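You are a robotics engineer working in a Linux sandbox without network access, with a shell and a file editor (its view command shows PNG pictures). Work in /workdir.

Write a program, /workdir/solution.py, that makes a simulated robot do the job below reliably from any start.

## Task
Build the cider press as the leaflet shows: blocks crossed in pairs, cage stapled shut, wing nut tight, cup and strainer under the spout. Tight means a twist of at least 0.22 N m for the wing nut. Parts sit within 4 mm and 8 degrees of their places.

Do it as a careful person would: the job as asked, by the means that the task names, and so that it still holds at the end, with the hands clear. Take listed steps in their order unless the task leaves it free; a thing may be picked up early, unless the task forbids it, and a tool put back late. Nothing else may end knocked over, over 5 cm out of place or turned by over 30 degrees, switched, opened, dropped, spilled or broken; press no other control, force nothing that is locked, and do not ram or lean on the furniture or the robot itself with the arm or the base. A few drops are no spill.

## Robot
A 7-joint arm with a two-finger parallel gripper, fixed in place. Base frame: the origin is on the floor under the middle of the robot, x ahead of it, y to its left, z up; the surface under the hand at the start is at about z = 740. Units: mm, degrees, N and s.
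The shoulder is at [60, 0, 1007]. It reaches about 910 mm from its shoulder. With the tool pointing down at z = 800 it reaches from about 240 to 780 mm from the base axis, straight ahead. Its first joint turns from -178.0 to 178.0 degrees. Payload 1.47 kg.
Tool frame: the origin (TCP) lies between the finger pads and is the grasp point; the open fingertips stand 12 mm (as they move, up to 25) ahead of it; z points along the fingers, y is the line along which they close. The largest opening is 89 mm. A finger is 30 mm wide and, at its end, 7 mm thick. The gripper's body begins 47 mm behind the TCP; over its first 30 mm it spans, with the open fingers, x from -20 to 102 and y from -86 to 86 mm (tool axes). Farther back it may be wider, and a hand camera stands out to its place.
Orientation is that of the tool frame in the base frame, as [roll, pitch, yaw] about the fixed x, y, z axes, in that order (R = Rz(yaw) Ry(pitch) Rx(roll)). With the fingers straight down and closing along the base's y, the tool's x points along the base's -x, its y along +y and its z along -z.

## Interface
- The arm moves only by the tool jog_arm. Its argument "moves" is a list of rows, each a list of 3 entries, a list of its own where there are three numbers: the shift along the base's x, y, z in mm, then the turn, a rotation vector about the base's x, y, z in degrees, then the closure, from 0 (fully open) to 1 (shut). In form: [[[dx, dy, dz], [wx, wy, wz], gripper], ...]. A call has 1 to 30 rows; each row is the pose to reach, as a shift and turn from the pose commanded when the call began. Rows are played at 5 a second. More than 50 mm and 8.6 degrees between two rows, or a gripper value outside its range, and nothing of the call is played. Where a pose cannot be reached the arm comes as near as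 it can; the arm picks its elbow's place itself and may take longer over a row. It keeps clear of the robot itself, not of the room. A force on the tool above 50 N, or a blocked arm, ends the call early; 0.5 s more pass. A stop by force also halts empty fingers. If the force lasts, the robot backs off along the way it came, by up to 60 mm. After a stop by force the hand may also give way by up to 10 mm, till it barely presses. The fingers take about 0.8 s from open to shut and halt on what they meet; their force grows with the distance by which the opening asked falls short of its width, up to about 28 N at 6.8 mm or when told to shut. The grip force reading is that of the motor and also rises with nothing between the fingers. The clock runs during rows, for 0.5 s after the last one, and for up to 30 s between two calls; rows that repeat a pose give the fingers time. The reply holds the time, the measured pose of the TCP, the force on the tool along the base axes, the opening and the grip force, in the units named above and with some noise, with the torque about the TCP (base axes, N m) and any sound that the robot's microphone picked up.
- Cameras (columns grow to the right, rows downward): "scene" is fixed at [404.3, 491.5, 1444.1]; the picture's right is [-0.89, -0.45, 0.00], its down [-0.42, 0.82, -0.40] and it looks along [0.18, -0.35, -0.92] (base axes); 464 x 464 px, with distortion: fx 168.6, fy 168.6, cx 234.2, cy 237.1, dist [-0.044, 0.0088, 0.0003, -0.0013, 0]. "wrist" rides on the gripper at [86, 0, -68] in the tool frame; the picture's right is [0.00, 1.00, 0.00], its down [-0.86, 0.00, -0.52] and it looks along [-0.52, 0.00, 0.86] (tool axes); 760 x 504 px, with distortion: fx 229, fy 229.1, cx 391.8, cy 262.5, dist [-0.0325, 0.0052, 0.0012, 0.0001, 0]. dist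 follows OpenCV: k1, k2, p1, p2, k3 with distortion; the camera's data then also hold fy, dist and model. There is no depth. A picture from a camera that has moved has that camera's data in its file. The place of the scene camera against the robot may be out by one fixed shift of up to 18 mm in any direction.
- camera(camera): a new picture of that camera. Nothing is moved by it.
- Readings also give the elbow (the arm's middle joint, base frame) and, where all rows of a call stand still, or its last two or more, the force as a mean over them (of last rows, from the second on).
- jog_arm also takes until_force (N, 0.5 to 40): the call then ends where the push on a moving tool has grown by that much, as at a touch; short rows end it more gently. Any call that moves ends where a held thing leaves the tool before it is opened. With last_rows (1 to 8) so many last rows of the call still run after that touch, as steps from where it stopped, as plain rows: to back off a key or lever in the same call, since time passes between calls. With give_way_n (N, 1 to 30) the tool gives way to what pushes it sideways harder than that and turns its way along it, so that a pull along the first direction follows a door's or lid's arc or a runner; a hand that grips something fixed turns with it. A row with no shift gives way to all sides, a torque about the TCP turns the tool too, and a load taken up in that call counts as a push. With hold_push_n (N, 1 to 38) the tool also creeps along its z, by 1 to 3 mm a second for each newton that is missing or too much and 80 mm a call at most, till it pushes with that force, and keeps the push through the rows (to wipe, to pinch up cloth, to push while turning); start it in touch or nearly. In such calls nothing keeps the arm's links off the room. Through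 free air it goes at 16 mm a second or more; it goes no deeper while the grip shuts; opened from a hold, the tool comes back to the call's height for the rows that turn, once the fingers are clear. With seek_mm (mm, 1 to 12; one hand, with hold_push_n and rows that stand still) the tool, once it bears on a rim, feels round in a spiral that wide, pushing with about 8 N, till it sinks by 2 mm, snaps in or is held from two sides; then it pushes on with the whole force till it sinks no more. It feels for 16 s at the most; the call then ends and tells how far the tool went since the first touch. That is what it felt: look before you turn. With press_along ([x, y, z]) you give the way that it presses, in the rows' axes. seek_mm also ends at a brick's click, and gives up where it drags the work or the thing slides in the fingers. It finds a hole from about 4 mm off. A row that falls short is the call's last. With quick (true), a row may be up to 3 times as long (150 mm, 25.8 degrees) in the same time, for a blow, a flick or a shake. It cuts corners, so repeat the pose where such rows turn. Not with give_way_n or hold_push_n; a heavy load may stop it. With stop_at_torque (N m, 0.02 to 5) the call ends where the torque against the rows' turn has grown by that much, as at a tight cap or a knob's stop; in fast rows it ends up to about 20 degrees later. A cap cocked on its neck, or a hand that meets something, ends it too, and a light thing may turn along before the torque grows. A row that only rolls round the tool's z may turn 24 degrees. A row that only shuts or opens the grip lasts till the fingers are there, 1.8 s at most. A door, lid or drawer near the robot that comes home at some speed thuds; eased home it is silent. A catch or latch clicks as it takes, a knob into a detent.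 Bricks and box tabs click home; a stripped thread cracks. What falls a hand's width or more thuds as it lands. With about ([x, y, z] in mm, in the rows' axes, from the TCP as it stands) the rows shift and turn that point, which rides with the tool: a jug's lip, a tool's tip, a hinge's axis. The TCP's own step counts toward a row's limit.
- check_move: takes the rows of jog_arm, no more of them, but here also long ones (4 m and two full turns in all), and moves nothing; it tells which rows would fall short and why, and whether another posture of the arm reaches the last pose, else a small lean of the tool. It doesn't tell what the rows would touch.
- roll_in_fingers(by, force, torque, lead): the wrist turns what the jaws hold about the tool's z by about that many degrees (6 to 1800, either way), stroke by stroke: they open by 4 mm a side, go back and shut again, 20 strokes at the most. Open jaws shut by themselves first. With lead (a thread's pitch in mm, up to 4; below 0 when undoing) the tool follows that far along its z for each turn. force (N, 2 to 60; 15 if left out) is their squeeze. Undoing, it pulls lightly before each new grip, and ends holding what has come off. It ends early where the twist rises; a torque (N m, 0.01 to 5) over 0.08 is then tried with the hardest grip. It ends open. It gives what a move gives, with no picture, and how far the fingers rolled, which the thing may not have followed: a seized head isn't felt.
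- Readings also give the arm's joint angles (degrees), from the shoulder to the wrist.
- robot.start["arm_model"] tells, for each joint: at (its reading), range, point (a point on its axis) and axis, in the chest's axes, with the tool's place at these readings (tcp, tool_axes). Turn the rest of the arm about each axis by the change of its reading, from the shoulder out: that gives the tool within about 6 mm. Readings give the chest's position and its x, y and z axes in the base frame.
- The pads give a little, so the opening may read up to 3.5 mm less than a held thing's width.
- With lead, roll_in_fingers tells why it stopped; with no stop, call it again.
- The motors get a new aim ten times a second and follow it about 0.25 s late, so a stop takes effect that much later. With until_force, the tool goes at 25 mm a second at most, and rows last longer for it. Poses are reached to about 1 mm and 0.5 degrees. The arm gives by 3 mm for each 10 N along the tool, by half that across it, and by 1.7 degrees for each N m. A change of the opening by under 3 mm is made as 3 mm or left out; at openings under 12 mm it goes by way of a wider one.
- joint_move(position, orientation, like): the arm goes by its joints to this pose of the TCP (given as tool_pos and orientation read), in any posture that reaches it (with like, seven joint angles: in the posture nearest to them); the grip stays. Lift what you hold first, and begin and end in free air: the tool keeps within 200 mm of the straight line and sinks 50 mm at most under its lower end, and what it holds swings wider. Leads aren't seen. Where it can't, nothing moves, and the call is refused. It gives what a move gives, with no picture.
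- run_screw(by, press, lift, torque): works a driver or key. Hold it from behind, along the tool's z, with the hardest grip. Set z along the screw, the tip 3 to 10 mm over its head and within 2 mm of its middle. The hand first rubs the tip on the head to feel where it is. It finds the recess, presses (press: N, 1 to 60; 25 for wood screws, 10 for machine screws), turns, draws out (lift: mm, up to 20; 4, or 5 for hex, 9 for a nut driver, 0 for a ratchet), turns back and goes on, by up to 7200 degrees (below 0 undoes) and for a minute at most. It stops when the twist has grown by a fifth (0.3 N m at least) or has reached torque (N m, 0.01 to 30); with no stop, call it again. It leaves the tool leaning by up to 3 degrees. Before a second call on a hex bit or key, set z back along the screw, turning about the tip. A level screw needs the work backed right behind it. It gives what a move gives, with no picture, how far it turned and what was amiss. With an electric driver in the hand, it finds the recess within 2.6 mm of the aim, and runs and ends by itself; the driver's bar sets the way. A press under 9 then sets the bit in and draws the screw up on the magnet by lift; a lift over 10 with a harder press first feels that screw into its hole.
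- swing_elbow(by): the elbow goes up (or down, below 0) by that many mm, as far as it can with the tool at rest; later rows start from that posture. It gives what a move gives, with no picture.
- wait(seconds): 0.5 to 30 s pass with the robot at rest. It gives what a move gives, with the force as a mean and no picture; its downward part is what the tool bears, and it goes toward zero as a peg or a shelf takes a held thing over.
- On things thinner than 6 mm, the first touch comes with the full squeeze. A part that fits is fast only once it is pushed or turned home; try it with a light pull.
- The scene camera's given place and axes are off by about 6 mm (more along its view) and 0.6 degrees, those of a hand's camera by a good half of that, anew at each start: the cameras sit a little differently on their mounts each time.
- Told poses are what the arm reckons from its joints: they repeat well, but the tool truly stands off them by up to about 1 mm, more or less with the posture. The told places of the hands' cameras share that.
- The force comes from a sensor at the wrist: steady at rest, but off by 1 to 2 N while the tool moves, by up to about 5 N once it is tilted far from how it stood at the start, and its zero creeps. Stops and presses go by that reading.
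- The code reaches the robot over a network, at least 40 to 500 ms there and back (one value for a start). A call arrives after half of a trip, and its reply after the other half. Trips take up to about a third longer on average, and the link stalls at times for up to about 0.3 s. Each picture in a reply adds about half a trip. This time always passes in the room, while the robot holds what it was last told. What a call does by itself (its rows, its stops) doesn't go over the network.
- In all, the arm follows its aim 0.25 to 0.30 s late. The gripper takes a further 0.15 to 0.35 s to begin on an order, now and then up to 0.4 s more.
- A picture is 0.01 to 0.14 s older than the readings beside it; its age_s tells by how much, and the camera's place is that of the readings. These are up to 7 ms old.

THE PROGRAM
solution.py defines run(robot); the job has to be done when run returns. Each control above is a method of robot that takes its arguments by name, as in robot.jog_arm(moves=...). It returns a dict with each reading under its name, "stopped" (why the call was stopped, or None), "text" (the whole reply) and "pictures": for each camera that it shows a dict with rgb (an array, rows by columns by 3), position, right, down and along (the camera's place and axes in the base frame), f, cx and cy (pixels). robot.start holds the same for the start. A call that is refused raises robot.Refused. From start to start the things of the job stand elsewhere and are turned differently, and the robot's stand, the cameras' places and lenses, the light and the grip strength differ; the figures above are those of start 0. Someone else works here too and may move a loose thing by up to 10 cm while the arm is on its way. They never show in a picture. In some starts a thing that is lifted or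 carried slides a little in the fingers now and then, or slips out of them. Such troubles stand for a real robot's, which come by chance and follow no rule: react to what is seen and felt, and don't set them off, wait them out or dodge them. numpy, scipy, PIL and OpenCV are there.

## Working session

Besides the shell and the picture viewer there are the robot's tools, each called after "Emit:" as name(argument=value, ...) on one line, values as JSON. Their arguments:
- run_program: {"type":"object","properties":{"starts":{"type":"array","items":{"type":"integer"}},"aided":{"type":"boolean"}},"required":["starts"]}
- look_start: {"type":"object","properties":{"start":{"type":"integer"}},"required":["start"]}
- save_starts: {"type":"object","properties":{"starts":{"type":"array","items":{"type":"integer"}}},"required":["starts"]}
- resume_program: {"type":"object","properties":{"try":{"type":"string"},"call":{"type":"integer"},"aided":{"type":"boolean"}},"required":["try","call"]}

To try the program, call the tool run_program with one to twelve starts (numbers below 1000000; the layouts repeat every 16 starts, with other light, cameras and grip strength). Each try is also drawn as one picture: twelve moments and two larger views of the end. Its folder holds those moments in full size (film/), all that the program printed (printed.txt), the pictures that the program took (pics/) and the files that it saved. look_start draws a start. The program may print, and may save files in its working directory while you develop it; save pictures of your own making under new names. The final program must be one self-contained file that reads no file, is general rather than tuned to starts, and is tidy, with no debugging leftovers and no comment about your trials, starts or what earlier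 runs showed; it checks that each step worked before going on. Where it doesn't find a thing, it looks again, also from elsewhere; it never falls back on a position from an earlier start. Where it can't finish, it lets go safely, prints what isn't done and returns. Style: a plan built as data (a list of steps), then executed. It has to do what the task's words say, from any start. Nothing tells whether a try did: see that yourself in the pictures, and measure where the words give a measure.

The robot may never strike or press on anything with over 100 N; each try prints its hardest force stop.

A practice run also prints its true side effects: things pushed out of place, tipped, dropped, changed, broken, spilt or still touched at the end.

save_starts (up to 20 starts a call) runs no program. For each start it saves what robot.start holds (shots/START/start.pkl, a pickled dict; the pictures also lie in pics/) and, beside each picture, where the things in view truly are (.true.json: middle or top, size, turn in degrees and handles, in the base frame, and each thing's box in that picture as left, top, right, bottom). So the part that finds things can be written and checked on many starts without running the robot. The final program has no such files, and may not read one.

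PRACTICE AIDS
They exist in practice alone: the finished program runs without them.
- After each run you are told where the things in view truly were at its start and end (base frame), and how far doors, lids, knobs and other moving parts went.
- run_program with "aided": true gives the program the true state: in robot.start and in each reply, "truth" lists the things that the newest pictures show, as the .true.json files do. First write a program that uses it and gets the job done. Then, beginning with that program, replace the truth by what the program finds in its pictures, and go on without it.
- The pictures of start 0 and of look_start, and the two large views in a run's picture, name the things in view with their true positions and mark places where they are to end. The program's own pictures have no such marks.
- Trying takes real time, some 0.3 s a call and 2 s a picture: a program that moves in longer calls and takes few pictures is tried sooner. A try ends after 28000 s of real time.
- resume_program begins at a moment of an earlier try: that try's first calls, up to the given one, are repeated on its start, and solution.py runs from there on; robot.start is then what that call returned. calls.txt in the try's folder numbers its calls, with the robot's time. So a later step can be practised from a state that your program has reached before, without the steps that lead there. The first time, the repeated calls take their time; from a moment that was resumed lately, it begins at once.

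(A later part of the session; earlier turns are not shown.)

```bash
cd /workdir && cat src/35_scene.py src/40_arm.py src/50_plan.py src/55_steps.py
```

```text
class Scene:
    """What is known of the things on the table."""

    def __init__(self):
        self.things, self.outline = [], None

    def draw_outline(self):
        """Notes the part of the table on which the things stand."""
        self.outline = ConvexHull(np.vstack([apply(pose, shape.corners)[:, :2] for shape, pose in self.bodies()])).equations

    def of(self, kind):
        return [thing for thing in self.things if thing.kind is kind]

    def bodies(self, but=None):
        return [thing.body for thing in self.things if thing is not but]

    def screens(self, but=None):
        """The bodies that are tall enough to hide others."""
        return [thing.body for thing in self.things if thing is not but and thing.sure
                and (thing.built or thing.kind.shape.half[2] > 25)]

    def best_views(self, kind, pose, views, but=None):
        """The three nearest views that show most of a thing."""
        spots, screens = apply(pose, kind.spots), self.screens(but)
        views = sorted(views, key=lambda view: np.linalg.norm(view.eye - pose[:3, 3]))
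        return [view for view in views if view.shows(spots, screens).mean() > 0.6][:3]

    def taken(self, kind, pose):
        """Whether a known thing stands where this one would."""
        spots = apply(pose, kind.spots)
        spots = np.vstack([spots, at_height(spots[:, :2], TABLE + 4)])
        return clearance(spots, [thing.body for thing in self.things if thing.sure]) < 0.5

    def try_guess(self, kind, guess, views):
        """The pose at which the views show such a thing near a guess, and how well; 0 where the colour is wrong."""
        views = [] if self.taken(kind, guess) else self.best_views(kind, guess, views)
        if views:
            tint = np.median([view.tint(apply(guess, kind.spots)) for view in views], 0)
            if (tint > TINTS[kind.colour][0]).all() and (tint < TINTS[kind.colour][1]).all():
                return fit(kind.shape, guess, views, np.array([5, 5, 0.5, 0.1, 0.1, 5]), self.screens(),
                           reaches=(4, 3, 2, 2, 1.5))
        return guess, 0.0

    def candidates(self, kind, rest, chart):
        """The poses at which a chart's pictures may show such a thing, each with its merit."""
        for guess, score in chart.matches(kind.shape, kind.period, rest):
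            guesses = [guess, spun(guess, 180)] if kind.period > 180 else [guess]
            pose, support = max((self.try_guess(kind, guess, chart.views) for guess in guesses), key=lambda tried: tried[1])
            if support + score / 2 > 0.8:
                yield support + score / 2, pose

    def search(self, views, frame, half_sizes, kinds=KINDS):
        """Looks in a patch of the table for the things whose places aren't known."""
        for kind in kinds:
            wanted = kind.count - sum(thing.sure for thing in self.of(kind))
            if wanted <= 0:
                continue
            chart, found = Chart(frame, half_sizes, views, self.screens()), []
            for rest in kind.rests:
                found += islice(self.candidates(kind, rest, chart), wanted + 8)
            for _, pose in sorted(found, key=lambda find: -find[0]):
                if wanted and not self.taken(kind, pose):
                    self.enter(kind, pose)
                    wanted -= 1

    def enter(self, kind, pose):
        """Notes a thing that was found: the nearest that had gone missing, or a new one."""
        missing = [thing for thing in self.of(kind) if not thing.sure]
        if missing:
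            thing = min(missing, key=lambda thing: apart(thing.pose, pose)[0])
            thing.pose, thing.sure, thing.way_out = pose, True, ()
        else:
            self.things.append(Thing(kind, pose))

    def update(self, view, centre):
        """Checks the loose things round a place against a new picture, and finds those that have been moved."""
        for thing in self.things:
            loose = not thing.built and np.linalg.norm(thing.middle - centre) < 300
            if loose and self.best_views(thing.kind, thing.pose, [view], thing):
                screens = self.screens(thing)
                pose, support = fit(thing.kind.shape, thing.pose, [view], np.array([3, 3, 0.3, 0.1, 0.1, 3]), screens,
                                    reaches=(3, 2, 1.5))
                support = (2 * support + weakest_support(thing.kind.shape, pose, view, screens)) / 3
                thing.sure = support > (0.5 if thing.sure else 0.65)
                if thing.sure:
                    thing.pose = pose
        self.search([view], shift(*centre[:2], TABLE), (300, 300), KINDS[2:])


# ------------------------------------------------------------------- the arm

class Setback(Exception):
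    """A try went wrong in a way that another try may mend."""


class Slip(Setback):
    """What the fingers held has left them."""


def pose_of(reading):
    pose = shift(*reading["tool_pos"])
    pose[:3, :3] = Rotation.from_euler("xyz", reading["orientation"], degrees=True).as_matrix()
    return pose


class Joints:
    """The arm's kinematics, for many postures at a time."""

    def __init__(self, start):
        model = start["arm_model"]
        chest = shift(*start["chest position"])
        chest[:3, :3] = Rotation.from_matrix(np.array(start["chest axes"], float).T).as_matrix()
        self.at, self.limits = np.array(model["at"], float), np.array(model["range"], float)
        self.points, self.axes = apply(chest, model["point"]), unit(np.array(model["axis"]) @ chest[:3, :3].T)
        self.tool = shift(*model["tcp"])
        self.tool[:3, :3] = Rotation.from_matrix(np.array(model["tool_axes"], float).T).as_matrix()
        self.tool = chest @ self.tool
        self.shoulder = self.points[0]

    def forward(self, angles):
        """The tool's poses, and a point on and the direction of each joint's axis."""
        chain = np.tile(np.eye(4), (len(angles), 1, 1))
        points, axes = np.zeros((2, len(angles), 7, 3))
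        for joint, (point, axis) in enumerate(zip(self.points, self.axes)):
            points[:, joint] = chain[:, :3, :3] @ point + chain[:, :3, 3]
            axes[:, joint] = chain[:, :3, :3] @ axis
            link = np.tile(np.eye(4), (len(angles), 1, 1))
            link[:, :3, :3] = Rotation.from_rotvec(np.outer(angles[:, joint] - self.at[joint], axis),
                                                   degrees=True).as_matrix()
            link[:, :3, 3] = point - link[:, :3, :3] @ point
            chain = chain @ link
        return chain @ self.tool, points, axes

    def solve(self, poses, near=None):
        """Postures for these poses, with the elbow up or near given ones, and which of them reach."""
        poses = np.asarray(poses)
        out = poses[:, :3, 3] - self.shoulder
        heading = np.degrees(np.arctan2(out[:, 1], out[:, 0]))
        angles = np.tile([0.0, 15, 0, 100, 0, 65, 0], (len(poses), 1))
        angles[:, 0] = heading
        angles[:, 6] = wrap(heading - np.degrees(np.arctan2(-poses[:, 0, 1], poses[:, 1, 1])) - 180)
        if near is not None:
            angles = np.array(near, float)
        low, high = self.limits[:, 0] + 4, self.limits[:, 1] - 4
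        low[3], low[6], high[6] = 34.0, -400.0, 400.0
        freedom = np.array([1, 1, 0.04, 1, 1, 1, 1])
        for _ in range(30):
            tools, points, axes = self.forward(angles)
            spin = Rotation.from_matrix(poses[:, :3, :3] @ tools[:, :3, :3].transpose(0, 2, 1)).as_rotvec()
            miss = np.c_[poses[:, :3, 3] - tools[:, :3, 3], 300 * spin]
            if np.abs(miss).max() < 0.05:
                break
            rates = np.concatenate([np.cross(axes, tools[:, None, :3, 3] - points), 300 * axes], 2) * freedom[:, None]
            pull = np.linalg.solve(rates.transpose(0, 2, 1) @ rates + 30 * np.eye(6), miss[..., None])
            step = np.degrees((rates @ pull)[..., 0]) * freedom
            angles = np.clip(angles + step * np.minimum(1, 25 / (np.abs(step).max(1, keepdims=True) + 1e-9)), low, high)
        if near is None:
            angles[:, 6] = wrap(angles[:, 6])
        return angles, (np.abs(miss).max(1) < 0.6) & (np.abs(angles[:, 6]) < self.limits[6, 1] - 10)

    @staticmethod
    def strain(angles):
        """How awkward postures are: stretched, folded, the elbow far back, the wrist far round or nearly straight."""
        def beyond(value, limit, scale):
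            return (np.maximum(value - limit, 0) / scale) ** 2
        return (beyond(-angles[:, 3], -50, 10) + beyond(angles[:, 3], 160, 8) + beyond(np.abs(angles[:, 6]), 110, 40)
                + beyond(np.abs(angles[:, 4]), 35, 30) + beyond(np.abs(angles[:, 2]), 3, 10)
                + beyond(-angles[:, 1], 34, 3) * (angles[:, 0] < -12))

    def links(self, angles):
        """Points along forearm and wrist; the links lie within 55 mm of them."""
        _, points, axes = self.forward(angles)
        elbow, wrist, flange = points[:, 3], points[:, 5], points[:, 6]
        behind = wrist - 200 * axes[:, 4]
        spine = [elbow, (elbow + behind) / 2, *(behind + (wrist - behind) * share for share in (0, 0.25, 0.5, 0.75, 1)),
                 flange - 50 * axes[:, 6], flange - 110 * axes[:, 6]]
        return np.stack(spine, 1)


class Arm:
    """Moves the robot and takes the hand camera's pictures. Its poses are those that agree with the camera's data."""

    def __init__(self, robot):
        self.robot, self.reading, self.joints = robot, robot.start, Joints(robot.start)
        self.closure, self.aim = 0.0, pose_of(robot.start)
        self.mount = self.told_mount = inverse(self.aim) @ told_camera(robot.start["pictures"]["wrist"])
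        self.offset = np.zeros(3)       # from the tool's place as it is read to that by the last picture's data
        self.sightings = []             # the tool's axes and that offset, picture by picture
        self.least_gap = -np.inf        # while the fingers hold something they stay wider than this

    @property
    def pose(self):
        return shift(*self.offset) @ pose_of(self.reading)

    @property
    def gap(self):
        return self.reading["finger_gap"]

    @property
    def twist(self):
        """The torque against a clockwise turn of the tool, seen from above."""
        return self.reading["torque"][2]

    def view_of(self, picture):
        tool = told_camera(picture) @ inverse(self.told_mount)
        self.offset = tool[:3, 3] - self.reading["tool_pos"]
        self.sightings.append((tool[:3, :3], self.offset))
        return View(picture, tool, self.mount, self.gap)

    def look(self):
        return self.view_of(self.robot.camera(camera="wrist")["pictures"]["wrist"])

    def centre_tool(self, views):
        """Counts the part of the offset that turns with the tool as a part of the camera's place on it."""
        rows = np.vstack([np.c_[axes, np.eye(3)] for axes, _ in self.sightings] + [0.5 * np.eye(6)[2]])
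        error = np.linalg.lstsq(rows, np.append([offset for _, offset in self.sightings], 0), rcond=None)[0][:3]
        self.mount, self.told_mount = shift(*error) @ self.mount, shift(*error) @ self.told_mount
        self.offset, self.sightings = self.offset - self.pose[:3, :3] @ error, []
        for view in views:
            view.tool, view.mount = view.tool @ shift(*-error), self.mount

    def rebase(self):
        """Reckons the next moves from where the tool is, not from where it was sent."""
        self.aim = self.pose

    def arrived(self, reading, goal):
        """Takes in the reply to a move, and tells whether the tool is at its goal."""
        self.reading = reading
        there = not reading["stopped"] and apart(goal, self.pose)[0] < 8
        self.aim = goal if there else self.pose
        if self.gap < self.least_gap:
            self.least_gap = -np.inf
            raise Slip("it slipped out of the fingers")
        return there

    def follow(self, poses, **guards):
        """Plays poses as rows. Tells whether all of them were played."""
        for first in range(0, len(poses), 30):
            batch = poses[first:first + 30]
            rows = [[*(part.tolist() for part in between(self.aim, pose)), self.closure] for pose in batch]
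            if not self.arrived(self.robot.jog_arm(moves=rows, **guards), batch[-1]):
                return False
        return True

    def line(self, *goals, step=35.0, settle=1, **guards):
        """Goes straight from goal to goal, in rows of that length, and stays at the last for some rows."""
        poses = [pose for leg in zip((self.aim, *goals), goals) for pose in steps_to(*leg, step, 7.0)]
        return self.follow(poses + poses[-1:] * settle, **guards)

    def roll(self, angle, step, rise=0.0, **guards):
        """Turns the upright tool about itself, in rows of that angle. Tells whether all of them were played."""
        count = int(np.ceil(abs(angle) / step))
        return self.follow([moved(self.aim, rise * share * UP, angle * share * UP)
                            for share in np.arange(1, count + 1) / count], **guards)

    def swing(self, pose, angles=None):
        """Goes to a pose by the joints. Tells whether it got there."""
        angles = self.joints.solve([pose])[0][0] if angles is None else angles
        orientation = Rotation.from_matrix(pose[:3, :3]).as_euler("xyz", degrees=True)
        try:
            reading = self.robot.joint_move(position=(pose[:3, 3] - self.offset).tolist(),
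                                            orientation=orientation.tolist(), like=angles.tolist())
        except self.robot.Refused:
            return False
        return self.arrived(reading, pose)

    def open(self, gap):
        self.least_gap, self.closure = -np.inf, float(np.clip((89.6 - gap) / 90.0, 0, 1))
        self.follow([self.aim] * 2)

    def shut(self, width):
        """Shuts the jaws, and tells whether they hold something of that width."""
        self.closure = 1.0
        self.follow([self.aim] * 3)
        holding = width - 5 < self.gap < width + 4
        self.least_gap = max(self.gap - 6, self.gap / 2) if holding else -np.inf
        return holding


# ------------------------------------------------------------ planning moves

SAFE_HEIGHT = TABLE + SPINDLE_TOP + 65     # what swings across the table keeps above this


@dataclass(eq=False)
class Place:
    """Where a thing is to go.

    supports: the things that fix the place; find: gives its pose from theirs.
    period: the turn about the vertical that leaves the thing as good as before.
    approach: offsets, in the place's axes, by which the thing comes in; drop: how far above it is let go.
    """
    supports: list
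    find: object
    period: float
    approach: tuple = ((0, 0, STANDOFF),)
    drop: float = 0.0
    lying: np.ndarray = field(default_factory=shift)
    most_lean: float = 90.0

    def pose(self, angle):
        return self.find() @ turn(z=angle) @ inverse(self.lying)

    def offsets(self):
        return tuple(self.find()[:3, :3] @ offset for offset in self.approach)

    def way(self, angle, grip):
        """The tool's poses by which it brings a thing here, last the one in which it lets go."""
        return way_to(moved(self.pose(angle) @ grip, self.drop * UP), self.offsets())


@dataclass(eq=False)
class Visit:
    """The tool's way down to a thing or a place, its climb from there to a safe height, and the posture up there."""
    way: list
    angle: float
    cost: float
    climb: list = None
    posture: np.ndarray = None


@dataclass(eq=False)
class Transfer:
    grip: Grip
    take: Visit
    put: Visit
    place: Place

    @property
    def cost(self):
        return self.grip.cost + self.take.cost + self.put.cost


def angles_of(period):
    return np.arange(0.0, 360.0, period or 30.0)


def way_to(contact, offsets):
    return [moved(contact, offset) for offset in offsets] + [contact]


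def empty_handed(way):
    """A way without its shifts along the closing line, so that open jaws keep clear of what lies between them."""
    contact, closing = way[-1], way[-1][:3, 1]
    offsets = [pose[:3, 3] - contact[:3, 3] for pose in way[:-1]]
    return way_to(contact, [offset - closing * (offset @ closing) for offset in offsets])


def ways_to_grip(pose, grip, way_out):
    """The tool comes by the way out of a tight place; else straight down or, if it leans far, along its fingers."""
    contact = spun(pose @ grip.pose, grip.skew, apply(pose, grip.point))
    ways = [way_to(contact, way_out or [STANDOFF * UP])]
    if contact[2, 2] > -0.85 and not way_out:
        ways.append(way_to(contact, [-1.5 * STANDOFF * contact[:3, 2]]))
    return ways


def penalty(room, least, ample):
    return np.inf if room < least else 4 * (max(ample - room, 0) / (ample - least)) ** 2


class Planner:
    """Chooses grips and ways that the arm can follow without touching anything."""

    def __init__(self, joints, scene, fixed_camera):
        self.joints, self.scene, self.fixed_camera = joints, scene, np.array(fixed_camera, float)
        self.pedestal = Shape().drum(80, -300, 90), shift(*joints.shoulder)

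    def hand_cost(self, pose, gap, bodies):
        pads, rest = (apply(pose, points) for points in hand_skin(gap))
        if pads[:, 2].min() < TABLE + 1:
            return np.inf
        return max(penalty(min(clearance(rest, bodies, 12), rest[:, 2].min() - TABLE), 3, 12),
                   penalty(clearance(pads, bodies, 4), 1, 4))

    def arm_cost(self, postures, bodies):
        links = self.joints.links(postures).reshape(-1, 3)
        return (self.joints.strain(postures).max() + penalty(clearance(links, bodies, 90), 60, 90)
                + penalty(np.linalg.norm(links - self.fixed_camera, axis=1).min(), 115, 170))

    def allows(self, way, thing, grip, posture):
        """Whether the arm can follow a way with a thing in its hand, and let go of it there."""
        bodies = self.scene.bodies(thing)
        postures, reached = self.joints.solve(way, [posture] * len(way))
        costs = [self.hand_cost(pose, grip.release, bodies) for pose in way]
        return reached.all() and self.arm_cost(postures, bodies) + sum(costs) < np.inf

    def climbs(self, near, hang):
        """Ways from a pose up to a safe height: straight up for a part of it, then drawn in toward the shoulder."""
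        out = (near[:3, 3] - WRIST * near[:3, 2] - self.joints.shoulder) * (1, 1, 0)
        reach, rise = np.linalg.norm(out), max(SAFE_HEIGHT + hang - near[2, 3], 0) * UP
        for radius in sorted({np.clip(reach, *span) for span in ((240, 540), (310, 450), (310, 360))}, reverse=True):
            for share in (0.25, 0.0, 0.6) if radius != reach else (0.0,):
                yield [near, moved(near, share * rise), moved(near, rise + unit(out) * (radius - reach))]

    def complete(self, visit, posture, thing, grip, gap):
        """Gives a visit its start on high and its whole cost; the cost is infinite where it can't be made."""
        bodies = self.scene.bodies(thing) + [self.pedestal]
        load = apply(inverse(grip.pose), thing.kind.shape.corners)
        contact, near, low = visit.way[-1], visit.way[0], 0.0
        visit.cost = np.inf
        for pose in [near, *steps_to(near, visit.way[1], 20, 90), *visit.way[2:]][::-1]:
            low = max(low, self.hand_cost(pose, gap, bodies))
            if low == np.inf:
                return visit
        for climb in self.climbs(near, max(25.0, contact[2, 3] - apply(contact, load)[:, 2].min())):
            poses = [pose for leg in zip(climb, climb[1:]) for pose in steps_to(*leg, 45, 90)]
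            postures, reached = self.joints.solve([contact, near, *poses], [posture] * (len(poses) + 2))
            total, high = low + self.arm_cost(postures, bodies) if reached.all() else np.inf, 0.0
            for pose in poses[:-1]:
                if total + high < visit.cost:
                    high = max(high, self.hand_cost(pose, gap, bodies) - low,
                               penalty(clearance(apply(pose, load), bodies, 15), 3, 15))
            if total + high < visit.cost:
                visit.cost, visit.climb, visit.posture = total + high, climb[1:], postures[-1]
            if visit.cost < low + self.joints.strain(posture[None])[0] + 1:
                break
        return visit

    def offers(self, grips, angles, ways_of):
        """For each grip the visits whose last pose the arm reaches, with their postures, the easiest first."""
        ways = [(grip, angle, way) for grip in grips for angle in angles for way in ways_of(grip, angle)]
        postures, reached = self.joints.solve([way[-1] for _, _, way in ways])
        strains, offers = self.joints.strain(postures), {grip: [] for grip in grips}
        for index in np.argsort(strains, kind="stable"):
            grip, angle, way = ways[index]
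            if reached[index]:
                offers[grip].append((Visit(way, angle, strains[index]), postures[index]))
        return offers

    def best_visit(self, offers, thing, grip, gap):
        best = Visit([], 0.0, np.inf)
        for visit, posture in offers:
            if visit.cost + 0.3 < best.cost:
                best = min(best, self.complete(visit, posture, thing, grip, gap), key=lambda visit: visit.cost)
        return best

    def takes(self, thing, pose, grips, way_out=()):
        """A function that gives a grip's best visit to a thing, and the least that each grip's may cost."""
        offers = self.offers(grips, angles_of(thing.kind.period),
                             lambda grip, angle: ways_to_grip(pose @ turn(z=angle), grip, way_out))
        return (lru_cache(None)(lambda grip: self.best_visit(offers[grip], thing, grip, grip.opening)),
                {grip: found[0][0].cost if found else np.inf for grip, found in offers.items()})

    def puts(self, thing, place, grips):
        """The same for visits to a place."""
        offers = self.offers(grips, angles_of(place.period), lambda grip, angle: [place.way(angle, grip.pose)])
        for grip, found in offers.items():
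            if found and -found[0][0].way[-1][2, 2] < np.cos(np.radians(place.most_lean)):
                found.clear()
        return (lru_cache(None)(lambda grip: self.best_visit(offers[grip], thing, grip, grip.release)),
                {grip: found[0][0].cost if found else np.inf for grip, found in offers.items()})

    @staticmethod
    def cheapest(takes, puts, place, limit=np.inf):
        """The cheapest transfer by one grip, or None if there is none under the limit."""
        (take, take_least), (put, put_least), best = takes, puts, None
        least = {grip: grip.cost + take_least[grip] + put_least[grip] for grip in take_least if grip in put_least}
        for grip in sorted(least, key=least.get):
            if least[grip] >= limit:
                break
            if grip.cost + take_least[grip] + put(grip).cost < limit:
                transfer = Transfer(grip, take(grip), put(grip), place)
                if transfer.cost < limit:
                    best, limit = transfer, transfer.cost
        return best

    def free_spots(self, thing):
        """The roomiest spots within easy reach, amid the things on the table."""
        bodies, shape = self.scene.bodies(thing), thing.kind.shape
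        spots = np.vstack([arc(radius, count=73) for radius in (380, 450, 520, 590)]) + self.joints.shoulder[:2]
        spots = at_height(spots[(spots @ self.scene.outline[:, :2].T + self.scene.outline[:, 2] < -40).all(1)], TABLE)
        room = np.array([clearance(spot + np.outer((5, 50, 100), UP), bodies, 160) for spot in spots])
        merit = room - np.linalg.norm(spots - thing.pose[:3, 3], axis=1) / 10
        chosen = []
        for index in np.argsort(-merit):
            if room[index] > np.linalg.norm(shape.half[:2]) + 15 and all(
                    np.linalg.norm(spots[index] - spot) > 90 for spot in chosen):
                chosen.append(spots[index])
        return chosen[:4]

    def transfer(self, thing, places):
        """The next transfer that brings a thing toward one of these places: straight there, or to a better spot."""
        kind = thing.kind
        takes = self.takes(thing, thing.pose, kind.grips, thing.way_out)
        puts = {place: self.puts(thing, place, [grip for grip in kind.grips if not grip.skew]) for place in places}

        def onward(takes, limit):
            found = (self.cheapest(takes, puts[place], place, limit) for place in places)
            return min(filter(None, found), key=lambda transfer: transfer.cost, default=None)

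        best = onward(takes, np.inf)
        limit = best.cost - 7 if best else np.inf
        first_grips = first_few(kind.grips, lambda grip: grip.cost + takes[1][grip], lambda grip: takes[0](grip).cost, limit)
        from_above = [grip for grip in kind.grips if not grip.skew and grip.pose[2, 2] < -0.5]
        last_grips = [grip for put, least in puts.values() for grip in
                      first_few(from_above, lambda grip: grip.cost + least[grip], lambda grip: put(grip).cost, limit)]
        for spot in self.free_spots(thing) if first_grips and last_grips else []:
            for angle in np.arange(0, kind.period or 1, 30):
                pose = shift(*spot) @ turn(z=angle) @ shift(*-kind.shape.middle[:2])
                second = onward(self.takes(thing, pose, last_grips), limit)
                place = Place([], lambda pose=pose: pose, kind.period)
                first = second and self.cheapest(takes, self.puts(thing, place, first_grips), place, limit - second.cost)
                if first:
                    best, limit = first, first.cost + second.cost
        return best

    def set_down(self, thing, grip):
        """A transfer of what is in the hand to a free spot: level if that can be, else as it hangs from an upright tool."""
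        hanging = tool_down(0) @ inverse(grip.pose)
        hanging[:3, 3] = 0, 0, -(thing.kind.shape.corners @ hanging[2, :3]).min()
        for lying in (shift(*-thing.kind.shape.middle[:2]), hanging):
            for spot in self.free_spots(thing):
                place = Place([], lambda spot=spot: shift(*spot), 0, lying=inverse(lying))
                visit = self.puts(thing, place, [grip])[0](grip)
                if visit.cost < np.inf:
                    return Transfer(grip, visit, visit, place)
        return None


def first_few(grips, least, cost, limit, count=5):
    """The first few grips, by their least cost, whose whole cost is under a limit."""
    grips = [grip for grip in sorted(grips, key=least) if least(grip) < limit]
    return list(islice((grip for grip in grips if grip.cost + cost(grip) < min(limit, least(grip) + 6)), count))


# ------------------------------------------------------------------ the plan

@dataclass(eq=False)
class Step:
    """One part and its place in the press's frame. Offsets of the approach are in the part's own axes."""
    name: str
    kind: Kind
    pose: np.ndarray
    period: float
    approach: tuple = ()
    action: str = "install"


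def over_spindle(height):
    return ((0, 0, SPINDLE_TOP + 14 - height),)


PLAN = [
    Step("look round", PRESS, shift(), 360, action="prepare"),
    Step("drain disc", DISC, shift(z=FLOOR), 0, over_spindle(FLOOR)),
    *(Step(f"half-moon board {number}", MOON, turn(z=angle) @ shift(0.5, 0, FLOOR + 10), 360, ((4, 0, 35), (4, 0, 3)))
      for number, angle in ((1, 180), (2, 0))),
    *(Step(f"block {2 * layer + number}", BLOCK, turn(z=90 * layer) @ shift(0, y, FLOOR + 36 + 20 * layer), 180, ((0, 0, 28),))
      for layer in range(3) for number, y in ((1, 28), (2, -28))),
    *(Step(f"cage half {number}", CAGE, turn(z=angle) @ shift(z=FLOOR), 360, ((5, 0, 110), (5, 0, 3), (0, 0, 3)))
      for number, angle in ((1, 180), (2, 0))),
    *(Step(f"staple {number}", STAPLE, shift(0, y, FLOOR + LUG_TOP), 180, ((0, 0, LEG + 12),))
      for number, y in ((1, LUG_Y), (2, -LUG_Y))),
    Step("pressure plate", PLATE, shift(z=FLOOR + 96), 0, over_spindle(FLOOR + 96)),
    Step("washer", WASHER, shift(z=FLOOR + 114), 0, over_spindle(FLOOR + 114)),
    Step("wing nut", NUT, shift(z=NUT_START), 0, over_spindle(NUT_START)),
    Step("wing nut tight", NUT, shift(z=NUT_SEAT), 0, action="tighten"),
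    Step("cup", CUP, shift(CUP_X, 0, BOARD), 360, ((32, 0, 40), (32, 0, 12), (2, 0, 12), (2, 0, 2))),
    Step("strainer", STRAINER, shift(CUP_X, 0, BOARD + 47), 0, ((32, 0, 30), (32, 0, 12), (0, 0, 12))),
]
```

```bash
cd /workdir && cat src/60_build.py; cat dev/log.py
```

```text
# ------------------------------------------------------------- doing the job

SEEN = 0.4          # the least support at which a close view bears a thing out
TIGHT = 0.4         # N m
MOST_TRIES = 9      # transfers and setbacks in one step
NUDGES = ((0, 0, 0), (0, 0, 0), (1.6, 0, 0), (-1.6, 0, 0), (0, 1.6, 0), (0, -1.6, 0))


def error_of(thing, goal):
    """How far, and by what angle, a thing is off its goal; a round thing may be turned any way."""
    by = thing.middle - apply(goal, thing.kind.shape.middle)
    spin = between(goal, thing.pose)[1]
    if thing.kind is NUT:       # it may meet the thread a little higher or lower
        by[2] /= 2
    return np.linalg.norm(by), np.linalg.norm(spin if thing.kind.period else spin[:2])


class Builder:
    def __init__(self, robot):
        self.arm, self.scene = Arm(robot), Scene()
        self.planner = Planner(self.arm.joints, self.scene, robot.start["pictures"]["scene"]["position"])
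        self.first_view = self.arm.view_of(robot.start["pictures"]["wrist"])
        self.trail = []                     # the poses by which the tool came down from a safe height
        self.press = self.just_put = None
        self.load = self.grip = None        # the thing in the hand, and how it is held now

    # getting about

    def over(self, heading, radius, lean):
        """A pose at a safe height, by its heading and distance from the shoulder, with the camera outward."""
        return (shift(*self.arm.joints.shoulder[:2]) @ turn(z=heading) @ shift(radius, 0, SAFE_HEIGHT + 35)
                @ tool_down(0, lean))

    def heading_of(self, point):
        x, y = (point - self.arm.joints.shoulder)[:2]
        return np.degrees(np.arctan2(y, x)), np.hypot(x, y)

    def travel(self, pose, posture=None):
        """Swings from one pose at a safe height to another, if need be by way of poses in easier reach."""
        if self.arm.swing(pose, posture):
            return
        for end in (self.arm.pose, pose):
            self.arm.swing(moved(self.over(self.heading_of(end[:3, 3])[0], 400, 0), 70 * UP))
            if self.arm.swing(pose, posture):
                return
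        heading, radius = self.heading_of(pose[:3, 3] - WRIST * pose[:3, 2])
        halt = moved(pose, apply(turn(z=heading), (400 - radius, 0, 20)))
        if not (self.arm.swing(halt) and self.arm.line(pose)):
            raise Setback("the arm finds no way there")

    def descend(self, poses):
        self.trail = [self.arm.aim, *poses]
        if not self.arm.line(*poses, settle=2):
            raise Setback("the arm was held up on its way down")

    def withdraw(self):
        """Goes back up the way that the tool came."""
        if self.trail:
            top, *lower = self.trail
            above = [pose for pose in lower[::-1] if pose[2, 3] > self.arm.pose[2, 3] + 1]
            if not self.arm.line(*above, top, settle=0):
                self.arm.line(moved(self.arm.pose, 30 * UP), top, step=15, settle=0)
            self.trail = []

    # looking

    def look_from(self, poses):
        views = []
        for pose in poses:
            with suppress(Setback):
                self.travel(pose)
                views.append(self.arm.look())
        return views

    def round_press(self, angles):
        """Poses from which the camera faces the tray, by the tool's heading and lean."""
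        tray, heading = apply(self.press.pose, FLOOR * UP), self.heading_of(self.press.pose[:3, 3])[0]
        return [shift(*tray) @ tool_down(heading + yaw, lean) @ shift(10, 0, -250) for yaw, lean in angles]

    def find_press(self):
        """Finds the press, and with its help where the camera truly sits on the hand."""
        self.scene.things.clear()
        views = [self.first_view]
        for heading in (0, 45, -45, 90, -90, None):
            self.scene.search(views[-1:], shift(400, 0, TABLE), (400, 650), [PRESS])
            if self.scene.things or heading is None:
                break
            views += self.look_from([self.over(heading, 400, -12)])
        if not self.scene.things:
            raise Setback("the press is nowhere to be seen")
        self.press = press = self.scene.things[0]
        views = self.look_from(self.round_press(((0, -22), (100, 20), (100, -22), (0, 15), (-100, -22), (-100, 20))))
        if len(views) < 3:
            raise Setback("the arm finds no way round the press")
        self.arm.centre_tool(views)
        pose, mount, support = calibrate(PRESS.shape, level(moved(press.pose, (TABLE - press.pose[2, 3]) * UP)), views)
        if support < 0.5:
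            raise Setback("the press isn't seen clearly")
        press.pose, press.built, self.arm.mount = pose, True, mount

    def survey(self, aside=0):
        """Looks over the whole table for the things whose places aren't known."""
        ahead = yaw_of(self.press.pose) + 90 + aside
        views = self.look_from([self.over(ahead + side, 500, -28) for side in (-60, -30, 0, 30, 60)]
                               + [self.over(ahead + side, 340, -8) for side in (55, 0, -55)])
        self.scene.search(views, level(moved(self.press.pose, (TABLE - self.press.pose[2, 3]) * UP)), (900, 470))

    def prepare(self, step):
        self.find_press()
        for aside in (0, -15, 15):
            if any(len(self.scene.of(kind)) < kind.count for kind in KINDS):
                self.survey(aside)
        for leaflet in self.scene.of(LEAFLET):
            leaflet.built = True
        self.scene.draw_outline()
        return True

    def find_again(self, thing):
        """Makes sure where a thing and its neighbours are now; looks from elsewhere if it has gone."""
        for aside, nearer in ((0, 70), (18, 0), (-18, 140)):
            heading, radius = self.heading_of(thing.middle)
            pose = self.over(heading + aside, np.clip(radius - nearer, 340, 540), np.interp(radius, (200, 850), (-4, -26)))
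            for view in self.look_from([pose]):
                self.scene.update(view, thing.middle)
                if thing.sure and self.scene.best_views(thing.kind, thing.pose, [view], thing):
                    return
        if not thing.sure:
            self.survey(7 * (thing.setbacks % 3 - 1))
        if not thing.sure:
            raise Setback(f"the {thing.kind.name} isn't to be found")

    def refit(self, thing, view, leeway):
        """Fits a thing, which may have been shifted and turned, to a close view. Tells whether the view bears it out."""
        span, period = np.arange(-21, 22, 3), thing.kind.period
        moves = moves_about(thing.middle, product(span, span, [0]), np.outer(range(-48, 49, 6) if period else [0], UP))
        pose, support = locate(thing.kind.shape, thing.pose, view, leeway, moves, self.scene.bodies(thing))
        if support > SEEN:
            thing.pose = pose
        return support > SEEN

    def refit_supports(self, place, view):
        """Brings up to date the things that fix a place."""
        for support in place.supports:
            if support.built:
                leeway = (1, 1, 0.5, 0.05, 0.05, 0.2) if support is self.press else (3, 3, 0.7, 0.3, 0.3, 3)
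                pose, share = fit(support.kind.shape, support.pose, [view], np.array(leeway), self.scene.bodies(support))
                support.pose = pose if share > 0.45 else support.pose
            else:
                before = support.pose
                support.sure = self.refit(support, view, (3, 3, 0.7, 0.3, 0.3, 3))
                if not support.sure or error_of(support, before)[0] > 15:
                    raise Setback(f"the {support.kind.name} has been moved")

    def refit_load(self, view):
        """Finds how the thing sits in the hand now."""
        thing, guess = self.load, inverse(self.grip.pose)
        moves = moves_about(apply(guess, self.grip.point), product(range(-27, 28, 3), [0], range(-6, 16, 3)),
                            np.outer(range(-40, 41, 5), (0, 1, 0)))
        held, support = locate(thing.kind.shape, guess, view, (3, 0.7, 3, 1.5, 4, 1.5), moves,
                               self.scene.bodies(thing), in_hand=True)
        if support > 0.25:
            self.grip = replace(self.grip, pose=inverse(held))
        thing.pose = view.tool @ inverse(self.grip.pose)

    # carrying

    def grasp(self, thing, grip, way):
        """Goes in along a way, takes hold of a thing and brings it back out."""
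        self.arm.rebase()
        inward = empty_handed(way)
        self.arm.line(*inward, step=5, until_force=8)
        if apart(self.arm.pose, way[-1])[0] > 3:
            self.arm.line(inward[0], step=12, settle=0)
            raise Setback("the fingers met something")
        if not self.arm.shut(grip.width):
            self.arm.open(grip.opening if not thing.way_out else grip.release)
            self.arm.line(*inward[-2::-1], step=12, settle=0)
            raise Setback(f"the grip on the {thing.kind.name} failed")
        self.load, self.grip = thing, grip
        self.arm.line(*way[-2::-1], step=12, settle=0)

    def take(self, thing, transfer):
        grip, visit, expected = transfer.grip, transfer.take, thing.pose
        self.arm.open(grip.opening)
        self.travel(visit.climb[-1], visit.posture)
        self.descend([visit.climb[0], visit.way[0]])
        tilt = 3 if thing.way_out else 0.5
        thing.sure = self.refit(thing, self.arm.look(), (4, 4, 6 if thing.kind is WASHER else 1, tilt, tilt, 4))
        distance, angle = error_of(thing, expected)
        if not thing.sure or distance > 7 or angle > 10:
            raise Setback(f"the {thing.kind.name} isn't where it was seen")
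        correction = thing.pose @ inverse(expected)
        self.grasp(thing, grip, [moved(pose, *between(visit.way[-1], correction @ visit.way[-1])) for pose in visit.way])
        self.withdraw()

    def way_in(self, transfer):
        """The way to a transfer's place for the thing as it now sits in the hand."""
        way = transfer.place.way(transfer.put.angle, self.grip.pose)
        distance, angle = apart(transfer.grip.pose, self.grip.pose)
        if (distance > 4 or angle > 5) and not self.planner.allows(way, self.load, self.grip, transfer.put.posture):
            raise Setback(f"the {self.load.kind.name} has slid too far in the fingers")
        return way

    def lower(self, transfer):
        """Lowers the load into its place. Where it meets something on the way, lifts it and looks again."""
        for nudge in NUDGES:
            view = self.arm.look()
            self.refit_load(view)
            self.refit_supports(transfer.place, view)
            way = [moved(pose, nudge) for pose in self.way_in(transfer)]
            self.arm.rebase()
            self.arm.line(way[0], step=5)
            self.arm.line(*way[1:], step=5, until_force=8)
            if apart(self.arm.pose, way[-1])[0] < (6 if self.load.kind is NUT else 2.8):
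                return way
            self.arm.line(*(pose for pose in way[::-1] if pose[2, 3] > self.arm.pose[2, 3] - 1), step=10, settle=2)
        raise Setback(f"the {self.load.kind.name} doesn't go into its place")

    def let_go(self, place, way):
        """Opens the jaws, backs out and looks where the thing has come to rest."""
        thing, grip = self.load, self.grip
        thing.pose = moved(self.arm.pose @ inverse(grip.pose), -place.drop * UP)
        thing.way_out = tuple(offset + place.drop * UP for offset in place.offsets()) if place.supports else ()
        self.just_put, self.load, self.grip = thing, None, None
        self.arm.open(grip.release)
        self.arm.line(*empty_handed(way[:-1] + [self.arm.aim])[-2::-1], step=15, settle=2)
        view = self.arm.look()
        thing.sure = self.refit(thing, view, (3, 3, 3, 4, 4, 4))
        if not thing.sure:
            raise Setback(f"the {thing.kind.name} isn't where it was put")
        self.refit_supports(place, view)

    def put(self, transfer, exact):
        """Puts the load in a transfer's place; if that has to be exact, sets it right while it is a little off."""
        thing, visit, place = self.load, transfer.put, transfer.place
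        self.travel(visit.climb[-1], visit.posture)
        self.refit_load(self.arm.look())
        near = self.way_in(transfer)[0]
        self.descend([moved(visit.climb[0], *between(visit.way[0], near)), near])
        for most_distance, most_angle in ((2.2, 5), (2.8, 6), (3.4, 7)):
            self.let_go(place, self.lower(transfer))
            distance, angle = error_of(thing, place.pose(visit.angle))
            if not exact or (distance < most_distance and angle < most_angle):
                return self.withdraw()
            if distance > 12 or angle > 15:
                break
            self.grasp(thing, transfer.grip, way_to(thing.pose @ transfer.grip.pose, place.offsets()))
        raise Setback(f"the {thing.kind.name} is off its place")

    def recover(self):
        """Gets back to a safe height with an empty hand."""
        try:
            self.withdraw()
            transfer = self.load and self.planner.set_down(self.load, self.grip)
            if transfer:
                self.put(transfer, exact=False)
        except Slip:
            self.note_fall()
        except Setback as setback:
            print(setback)
        self.withdraw()

    def let_down(self):
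        """The last resort with a load that has nowhere to go: lowers it till it touches, and lets go."""
        top = self.arm.pose
        with suppress(Slip):
            self.arm.line(moved(top, (TABLE - top[2, 3]) * UP), step=5, until_force=6)
        self.arm.open(self.grip.release)
        self.arm.line(top)

    def note_fall(self):
        """The load is to be looked for on the table under the hand."""
        thing, self.load, self.grip = self.load, None, None
        thing.pose, thing.sure, thing.way_out = shift(*self.arm.pose[:2, 3], TABLE), False, ()

    # the steps

    def place_of(self, step):
        if step.kind is STAPLE:
            halves = [half for half in self.scene.of(CAGE) if half.built]

            def between_lugs():
                nominal = self.press.pose @ step.pose
                lugs = np.vstack([apply(half.pose, LUGS) for half in halves])
                a, b = lugs[np.argsort(np.linalg.norm(lugs - nominal[:3, 3], axis=1))[:2]]
                x, y, _ = (b - a) @ nominal[:3, :3]
                return shift(*(a + b) / 2) @ turn(z=yaw_of(nominal) + np.degrees(np.arctan(y / x)))
            return Place(halves, between_lugs, step.period, step.approach, lying=LYING)
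        if step.kind is STRAINER:
            cup = self.scene.of(CUP)[0]
            return Place([cup], lambda: shift(*cup.pose[:3, 3] + 47 * UP) @ turn(z=yaw_of(self.press.pose)), 0, step.approach)
        return Place([self.press], lambda: self.press.pose @ step.pose, step.period, step.approach,
                     most_lean=15 if step.kind is NUT else 90)

    def holes_of_rest(self):
        """The places in which a staple stands upright, to be taken anew from above."""
        rest = self.choose(REST)
        self.find_again(rest)
        return [Place([rest], lambda x=x: level(rest.pose) @ shift(x, 0, REST_TOP) @ turn(z=90), 180,
                      ((0, 0, LEG - 2),), 14, LYING, 58) for x in (24, -24)]

    def choose(self, kind):
        """The loose thing of a kind to go for: one that has been set down near its place, else the handiest."""
        for aside in (15, None):
            loose = [thing for thing in self.scene.of(kind) if not thing.built]
            if loose:
                return min(loose, key=lambda thing: (not thing.way_out, thing.setbacks // 3,
                                                     abs(self.heading_of(thing.middle)[1] - 480)))
            if aside:
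                self.survey(aside)
        raise Setback(f"no {kind.name} is to be found")

    def install(self, step):
        """Makes one transfer toward a part's place. Tells whether the part is now there."""
        thing, goal = self.choose(step.kind), self.place_of(step)
        try:
            lying = step.kind is STAPLE and thing.pose[2, 2] > 0.7
            places = self.holes_of_rest() if lying else [goal]
            if thing is not self.just_put:
                self.find_again(thing)
            self.just_put = None
            transfer = self.planner.transfer(thing, places)
            if not transfer:
                raise Setback(f"there is no safe grip on the {thing.kind.name}")
            self.take(thing, transfer)
            self.put(transfer, exact=transfer.place is goal)
        except Setback:
            thing.setbacks += 1
            raise
        thing.built = transfer.place is goal
        return thing.built

    def hub_grip(self, nut, heading):
        """The upright tool's pose on the nut's hub, across its wings, from which a clockwise stroke can start."""
        yaw = heading - 45 + (yaw_of(nut.pose) - heading + 45) % 180
        return shift(*self.press.pose[:2, 3], nut.pose[2, 3]) @ turn(z=yaw) @ NUT.grips[0].pose

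    def tighten(self, step):
        """Turns the nut down by half turns, and then by small steps until the twist is enough."""
        nut, heading = self.scene.of(NUT)[0], self.heading_of(self.press.pose[:3, 3])[0]
        seat, idle = apply(self.press.pose, step.pose[:3, 3])[2], []
        self.arm.open(76)
        start = self.hub_grip(nut, heading)
        self.travel(moved(start, (SAFE_HEIGHT + 25 - start[2, 3]) * UP))
        self.descend([moved(start, 30 * UP)])
        for _ in range(20):
            if not self.refit(nut, self.arm.look(), (1, 1, 3, 2, 2, 4)):
                raise Setback("the wing nut isn't seen on the spindle")
            start, left = self.hub_grip(nut, heading), nut.pose[2, 3] - seat
            self.arm.rebase()
            self.arm.roll(wrap(yaw_of(start) - heading) - wrap(yaw_of(self.arm.aim) - heading), 22)
            self.arm.line(start, step=5, until_force=10)
            idle.append(self.arm.twist)
            if not self.arm.shut(NUT.grips[0].width):
                self.arm.open(76)
                raise Setback("the grip on the wing nut failed")
            self.arm.least_gap = -np.inf
            stroke = wrap(yaw_of(start) - heading) + 95
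            free = self.arm.roll(-stroke, 22 if left > 3 else 10, -PITCH * stroke / 360, stop_at_torque=0.15)
            tight = not free and self.wring(np.mean(idle))
            nut.pose = level(self.arm.pose @ inverse(NUT.grips[0].pose))
            self.arm.open(76)
            if tight:
                self.refit(nut, self.arm.look(), (1, 1, 3, 2, 2, 4))
                self.withdraw()
                print(f"the wing nut is tight, {nut.pose[2, 3] - seat:.1f} mm from the height that the leaflet gives it")
                return True
        raise Setback("the wing nut doesn't come tight")

    def wring(self, idle):
        """Turns on by small steps, through the hub's slip in the jaws, and tells whether the twist has come to be enough."""
        for _ in range(18):
            self.arm.roll(-3.5, 2)
            if self.arm.twist - idle > TIGHT:
                return True
        return False

    def do(self, step):
        """Carries a step out, and mends what goes wrong on the way. Tells whether it is done."""
        for _ in range(MOST_TRIES):
            try:
                if not self.load and getattr(self, step.action)(step):
                    return True
            except Setback as setback:
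                print(f"{step.name}: {setback}")
                if isinstance(setback, Slip):
                    self.note_fall()
            self.recover()
        return False


def run(robot):
    builder = Builder(robot)
    for number, step in enumerate(PLAN):
        if not builder.do(step):
            if builder.load:
                builder.let_down()
            print("not done:", ", ".join(step.name for step in PLAN[number:]))
            return
    print("the cider press is built")


# ---- development logging (not part of the final program)
import time, pickle, traceback
np.set_printoptions(precision=1, suppress=True, linewidth=200)
_log = open('log.txt', 'w'); _n = [0]; _T0 = time.time(); _B = [None]
def L(*a): print('[%d]' % _n[0], *a, file=_log, flush=True)
class _Robot:
    def __init__(s, r): s.r, s.start, s.Refused = r, r.start, r.Refused
    def __getattr__(s, name):
        def call(**k):
            try: out = getattr(s.r, name)(**k)
            except s.r.Refused as e:
                _n[0] += 1; L('REFUSED', name, e); raise
            _n[0] += 1
            if name != 'camera':
                extra = {a: b for a, b in k.items() if a not in ('moves', 'position', 'orientation', 'like')}
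                snd = [l for l in out['text'].split('\n') if 'sound' in l or 'heard' in l]
                if out['stopped'] or extra or snd or name not in ('jog_arm', 'joint_move') or VERBOSE:
                    L('  ', name, extra or '', np.array(out['tool_pos']), 'F', np.array(out['wrist_force']), 'gap', out['finger_gap'], out['stopped'] or '', *snd)
            return out
        return call
VERBOSE = False
_names = {id(k.shape): k.name for k in KINDS}
def _draw(view, shape, pose, others, tag):
    p, _ = visible_edges(shape, pose, view, others)
    u = view.project(apply(pose, p)); im = cv2.resize(view.rgb[..., ::-1], None, fx=2, fy=2, interpolation=cv2.INTER_CUBIC)
    for a in (u + 0.5) * 2 - 0.5: cv2.circle(im, (int(round(a[0])), int(round(a[1]))), 1, (0, 255, 0), -1)
    cv2.imwrite('f%03d_%s.jpg' % (_n[0], tag.replace(' ', '_')), im)
_locate = locate
def locate(shape, guess, view, leeway, moves, others, in_hand=False):
    pose, sup = _locate(shape, guess, view, leeway, moves, others, in_hand)
    d, r = between(guess, pose); nm = _names.get(id(shape))
    L('   locate', 'HELD' if in_hand else '', nm, d, r, 'sup %.2f' % sup)
    _draw(view, shape, view.tool @ pose if in_hand else pose, others, ('held_' if in_hand else '') + str(nm))
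    if sup < 0.6 or np.linalg.norm(d) > 4: _keep(view, 'loc', name=nm, guess=guess, pose=pose, in_hand=in_hand)
    return pose, sup
def _keep(view, tag, **k):
    v = dict(rgb=view.rgb, tool=view.tool, mount=view.mount, gap=view.gap, focus=view.focus, centre=view.centre, warp=view.warp)
    pickle.dump(dict(view=v, state=_state(_B[0]), **k), open('k%03d_%s.pkl' % (_n[0], tag), 'wb'))
def _wrap(cls, name, before=None, after=None):
    f = getattr(cls, name)
    def g(self, *a, **k):
        if before: before(self, *a, **k)
        try: out = f(self, *a, **k)
        except Setback as e:
            if not getattr(e, 'told', 0): L('SETBACK in', name, ':', e); e.told = 1
            raise
        if after: after(self, out, *a, **k)
        return out
    setattr(cls, name, g)
def _lean(p): return round(-np.degrees(np.arcsin(p[2, 0])))
def _state(b):
    return dict(things=[(t.kind.name, t.pose, t.sure, t.built) for t in b.scene.things], mount=b.arm.mount, told=b.arm.told_mount, outline=b.scene.outline, offset=b.arm.offset)
def _before_do(b, step):
    _B[0] = b
    L('STEP', step.name, 't=%.0f real=%.0f' % (b.arm.reading['t'], time.time() - _T0)); pickle.dump(_state(b), open('state%03d.pkl' % _n[0], 'wb'))
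def _after_put(b, out, tr, exact):
    d, r = between(tr.place.pose(tr.put.angle), b.just_put.pose); L('  placed off', d, r)
_update = Scene.update
def _upd(sc, view, centre):
    old = [(t, t.pose, t.sure) for t in sc.things]; n = len(sc.things)
    _update(sc, view, centre)
    ch = [(t.kind.name, p[:2, 3], t.pose[:2, 3], s, t.sure) for t, p, s in old if s != t.sure or apart(p, t.pose)[0] > 4] + [('new', t.kind.name, t.pose[:2, 3]) for t in sc.things[n:]]
    if ch: L('   update', *ch); _keep(view, 'upd', centre=centre)
Scene.update = _upd
_wrap(Builder, 'do', _before_do)
_wrap(Builder, 'take', lambda b, th, tr: L(' take', th.kind.name, th.pose[:3, 3], round(yaw_of(th.pose)), 'lean', _lean(tr.take.way[-1]), '->', _lean(tr.put.way[-1]), 'skew', tr.grip.skew, 'cost %.1f' % tr.cost, '' if tr.place.supports else 'RELAY'),
      lambda b, o, th, tr: L('  gap', b.arm.gap, 'of', tr.grip.width))
_wrap(Builder, 'put', None, _after_put)
_wrap(Builder, 'lower', None, lambda b, way, tr: L('  lowered, short by', *between(b.arm.pose, way[-1]), 'offset', b.arm.offset))
for _m in ('install', 'tighten', 'let_go', 'grasp', 'travel', 'find_again', 'recover'): _wrap(Builder, _m)
_wrap(Builder, 'survey', lambda b, *a: L(' survey', *a))
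_wrap(Builder, 'wring', None, lambda b, o, idle: L('  wring', o, 'idle %.2f twist %.2f' % (idle, b.arm.twist)))
_wrap(Builder, 'prepare', None, lambda b, o, st: L('press', b.press.pose[:3, 3], '%.2f' % yaw_of(b.press.pose), 'mount', *between(np.eye(4), inverse(b.arm.told_mount) @ b.arm.mount), 'offset', b.arm.offset, 'missing', [k.name for k in KINDS if len(b.scene.of(k)) < k.count]))
_run = run
def run(robot):
    try: _run(_Robot(robot))
    except Exception: L(traceback.format_exc()); print('crashed')
    if _B[0]: pickle.dump(_state(_B[0]), open('state_end.pkl', 'wb'))
    L('END real=%.0f' % (time.time() - _T0))
```

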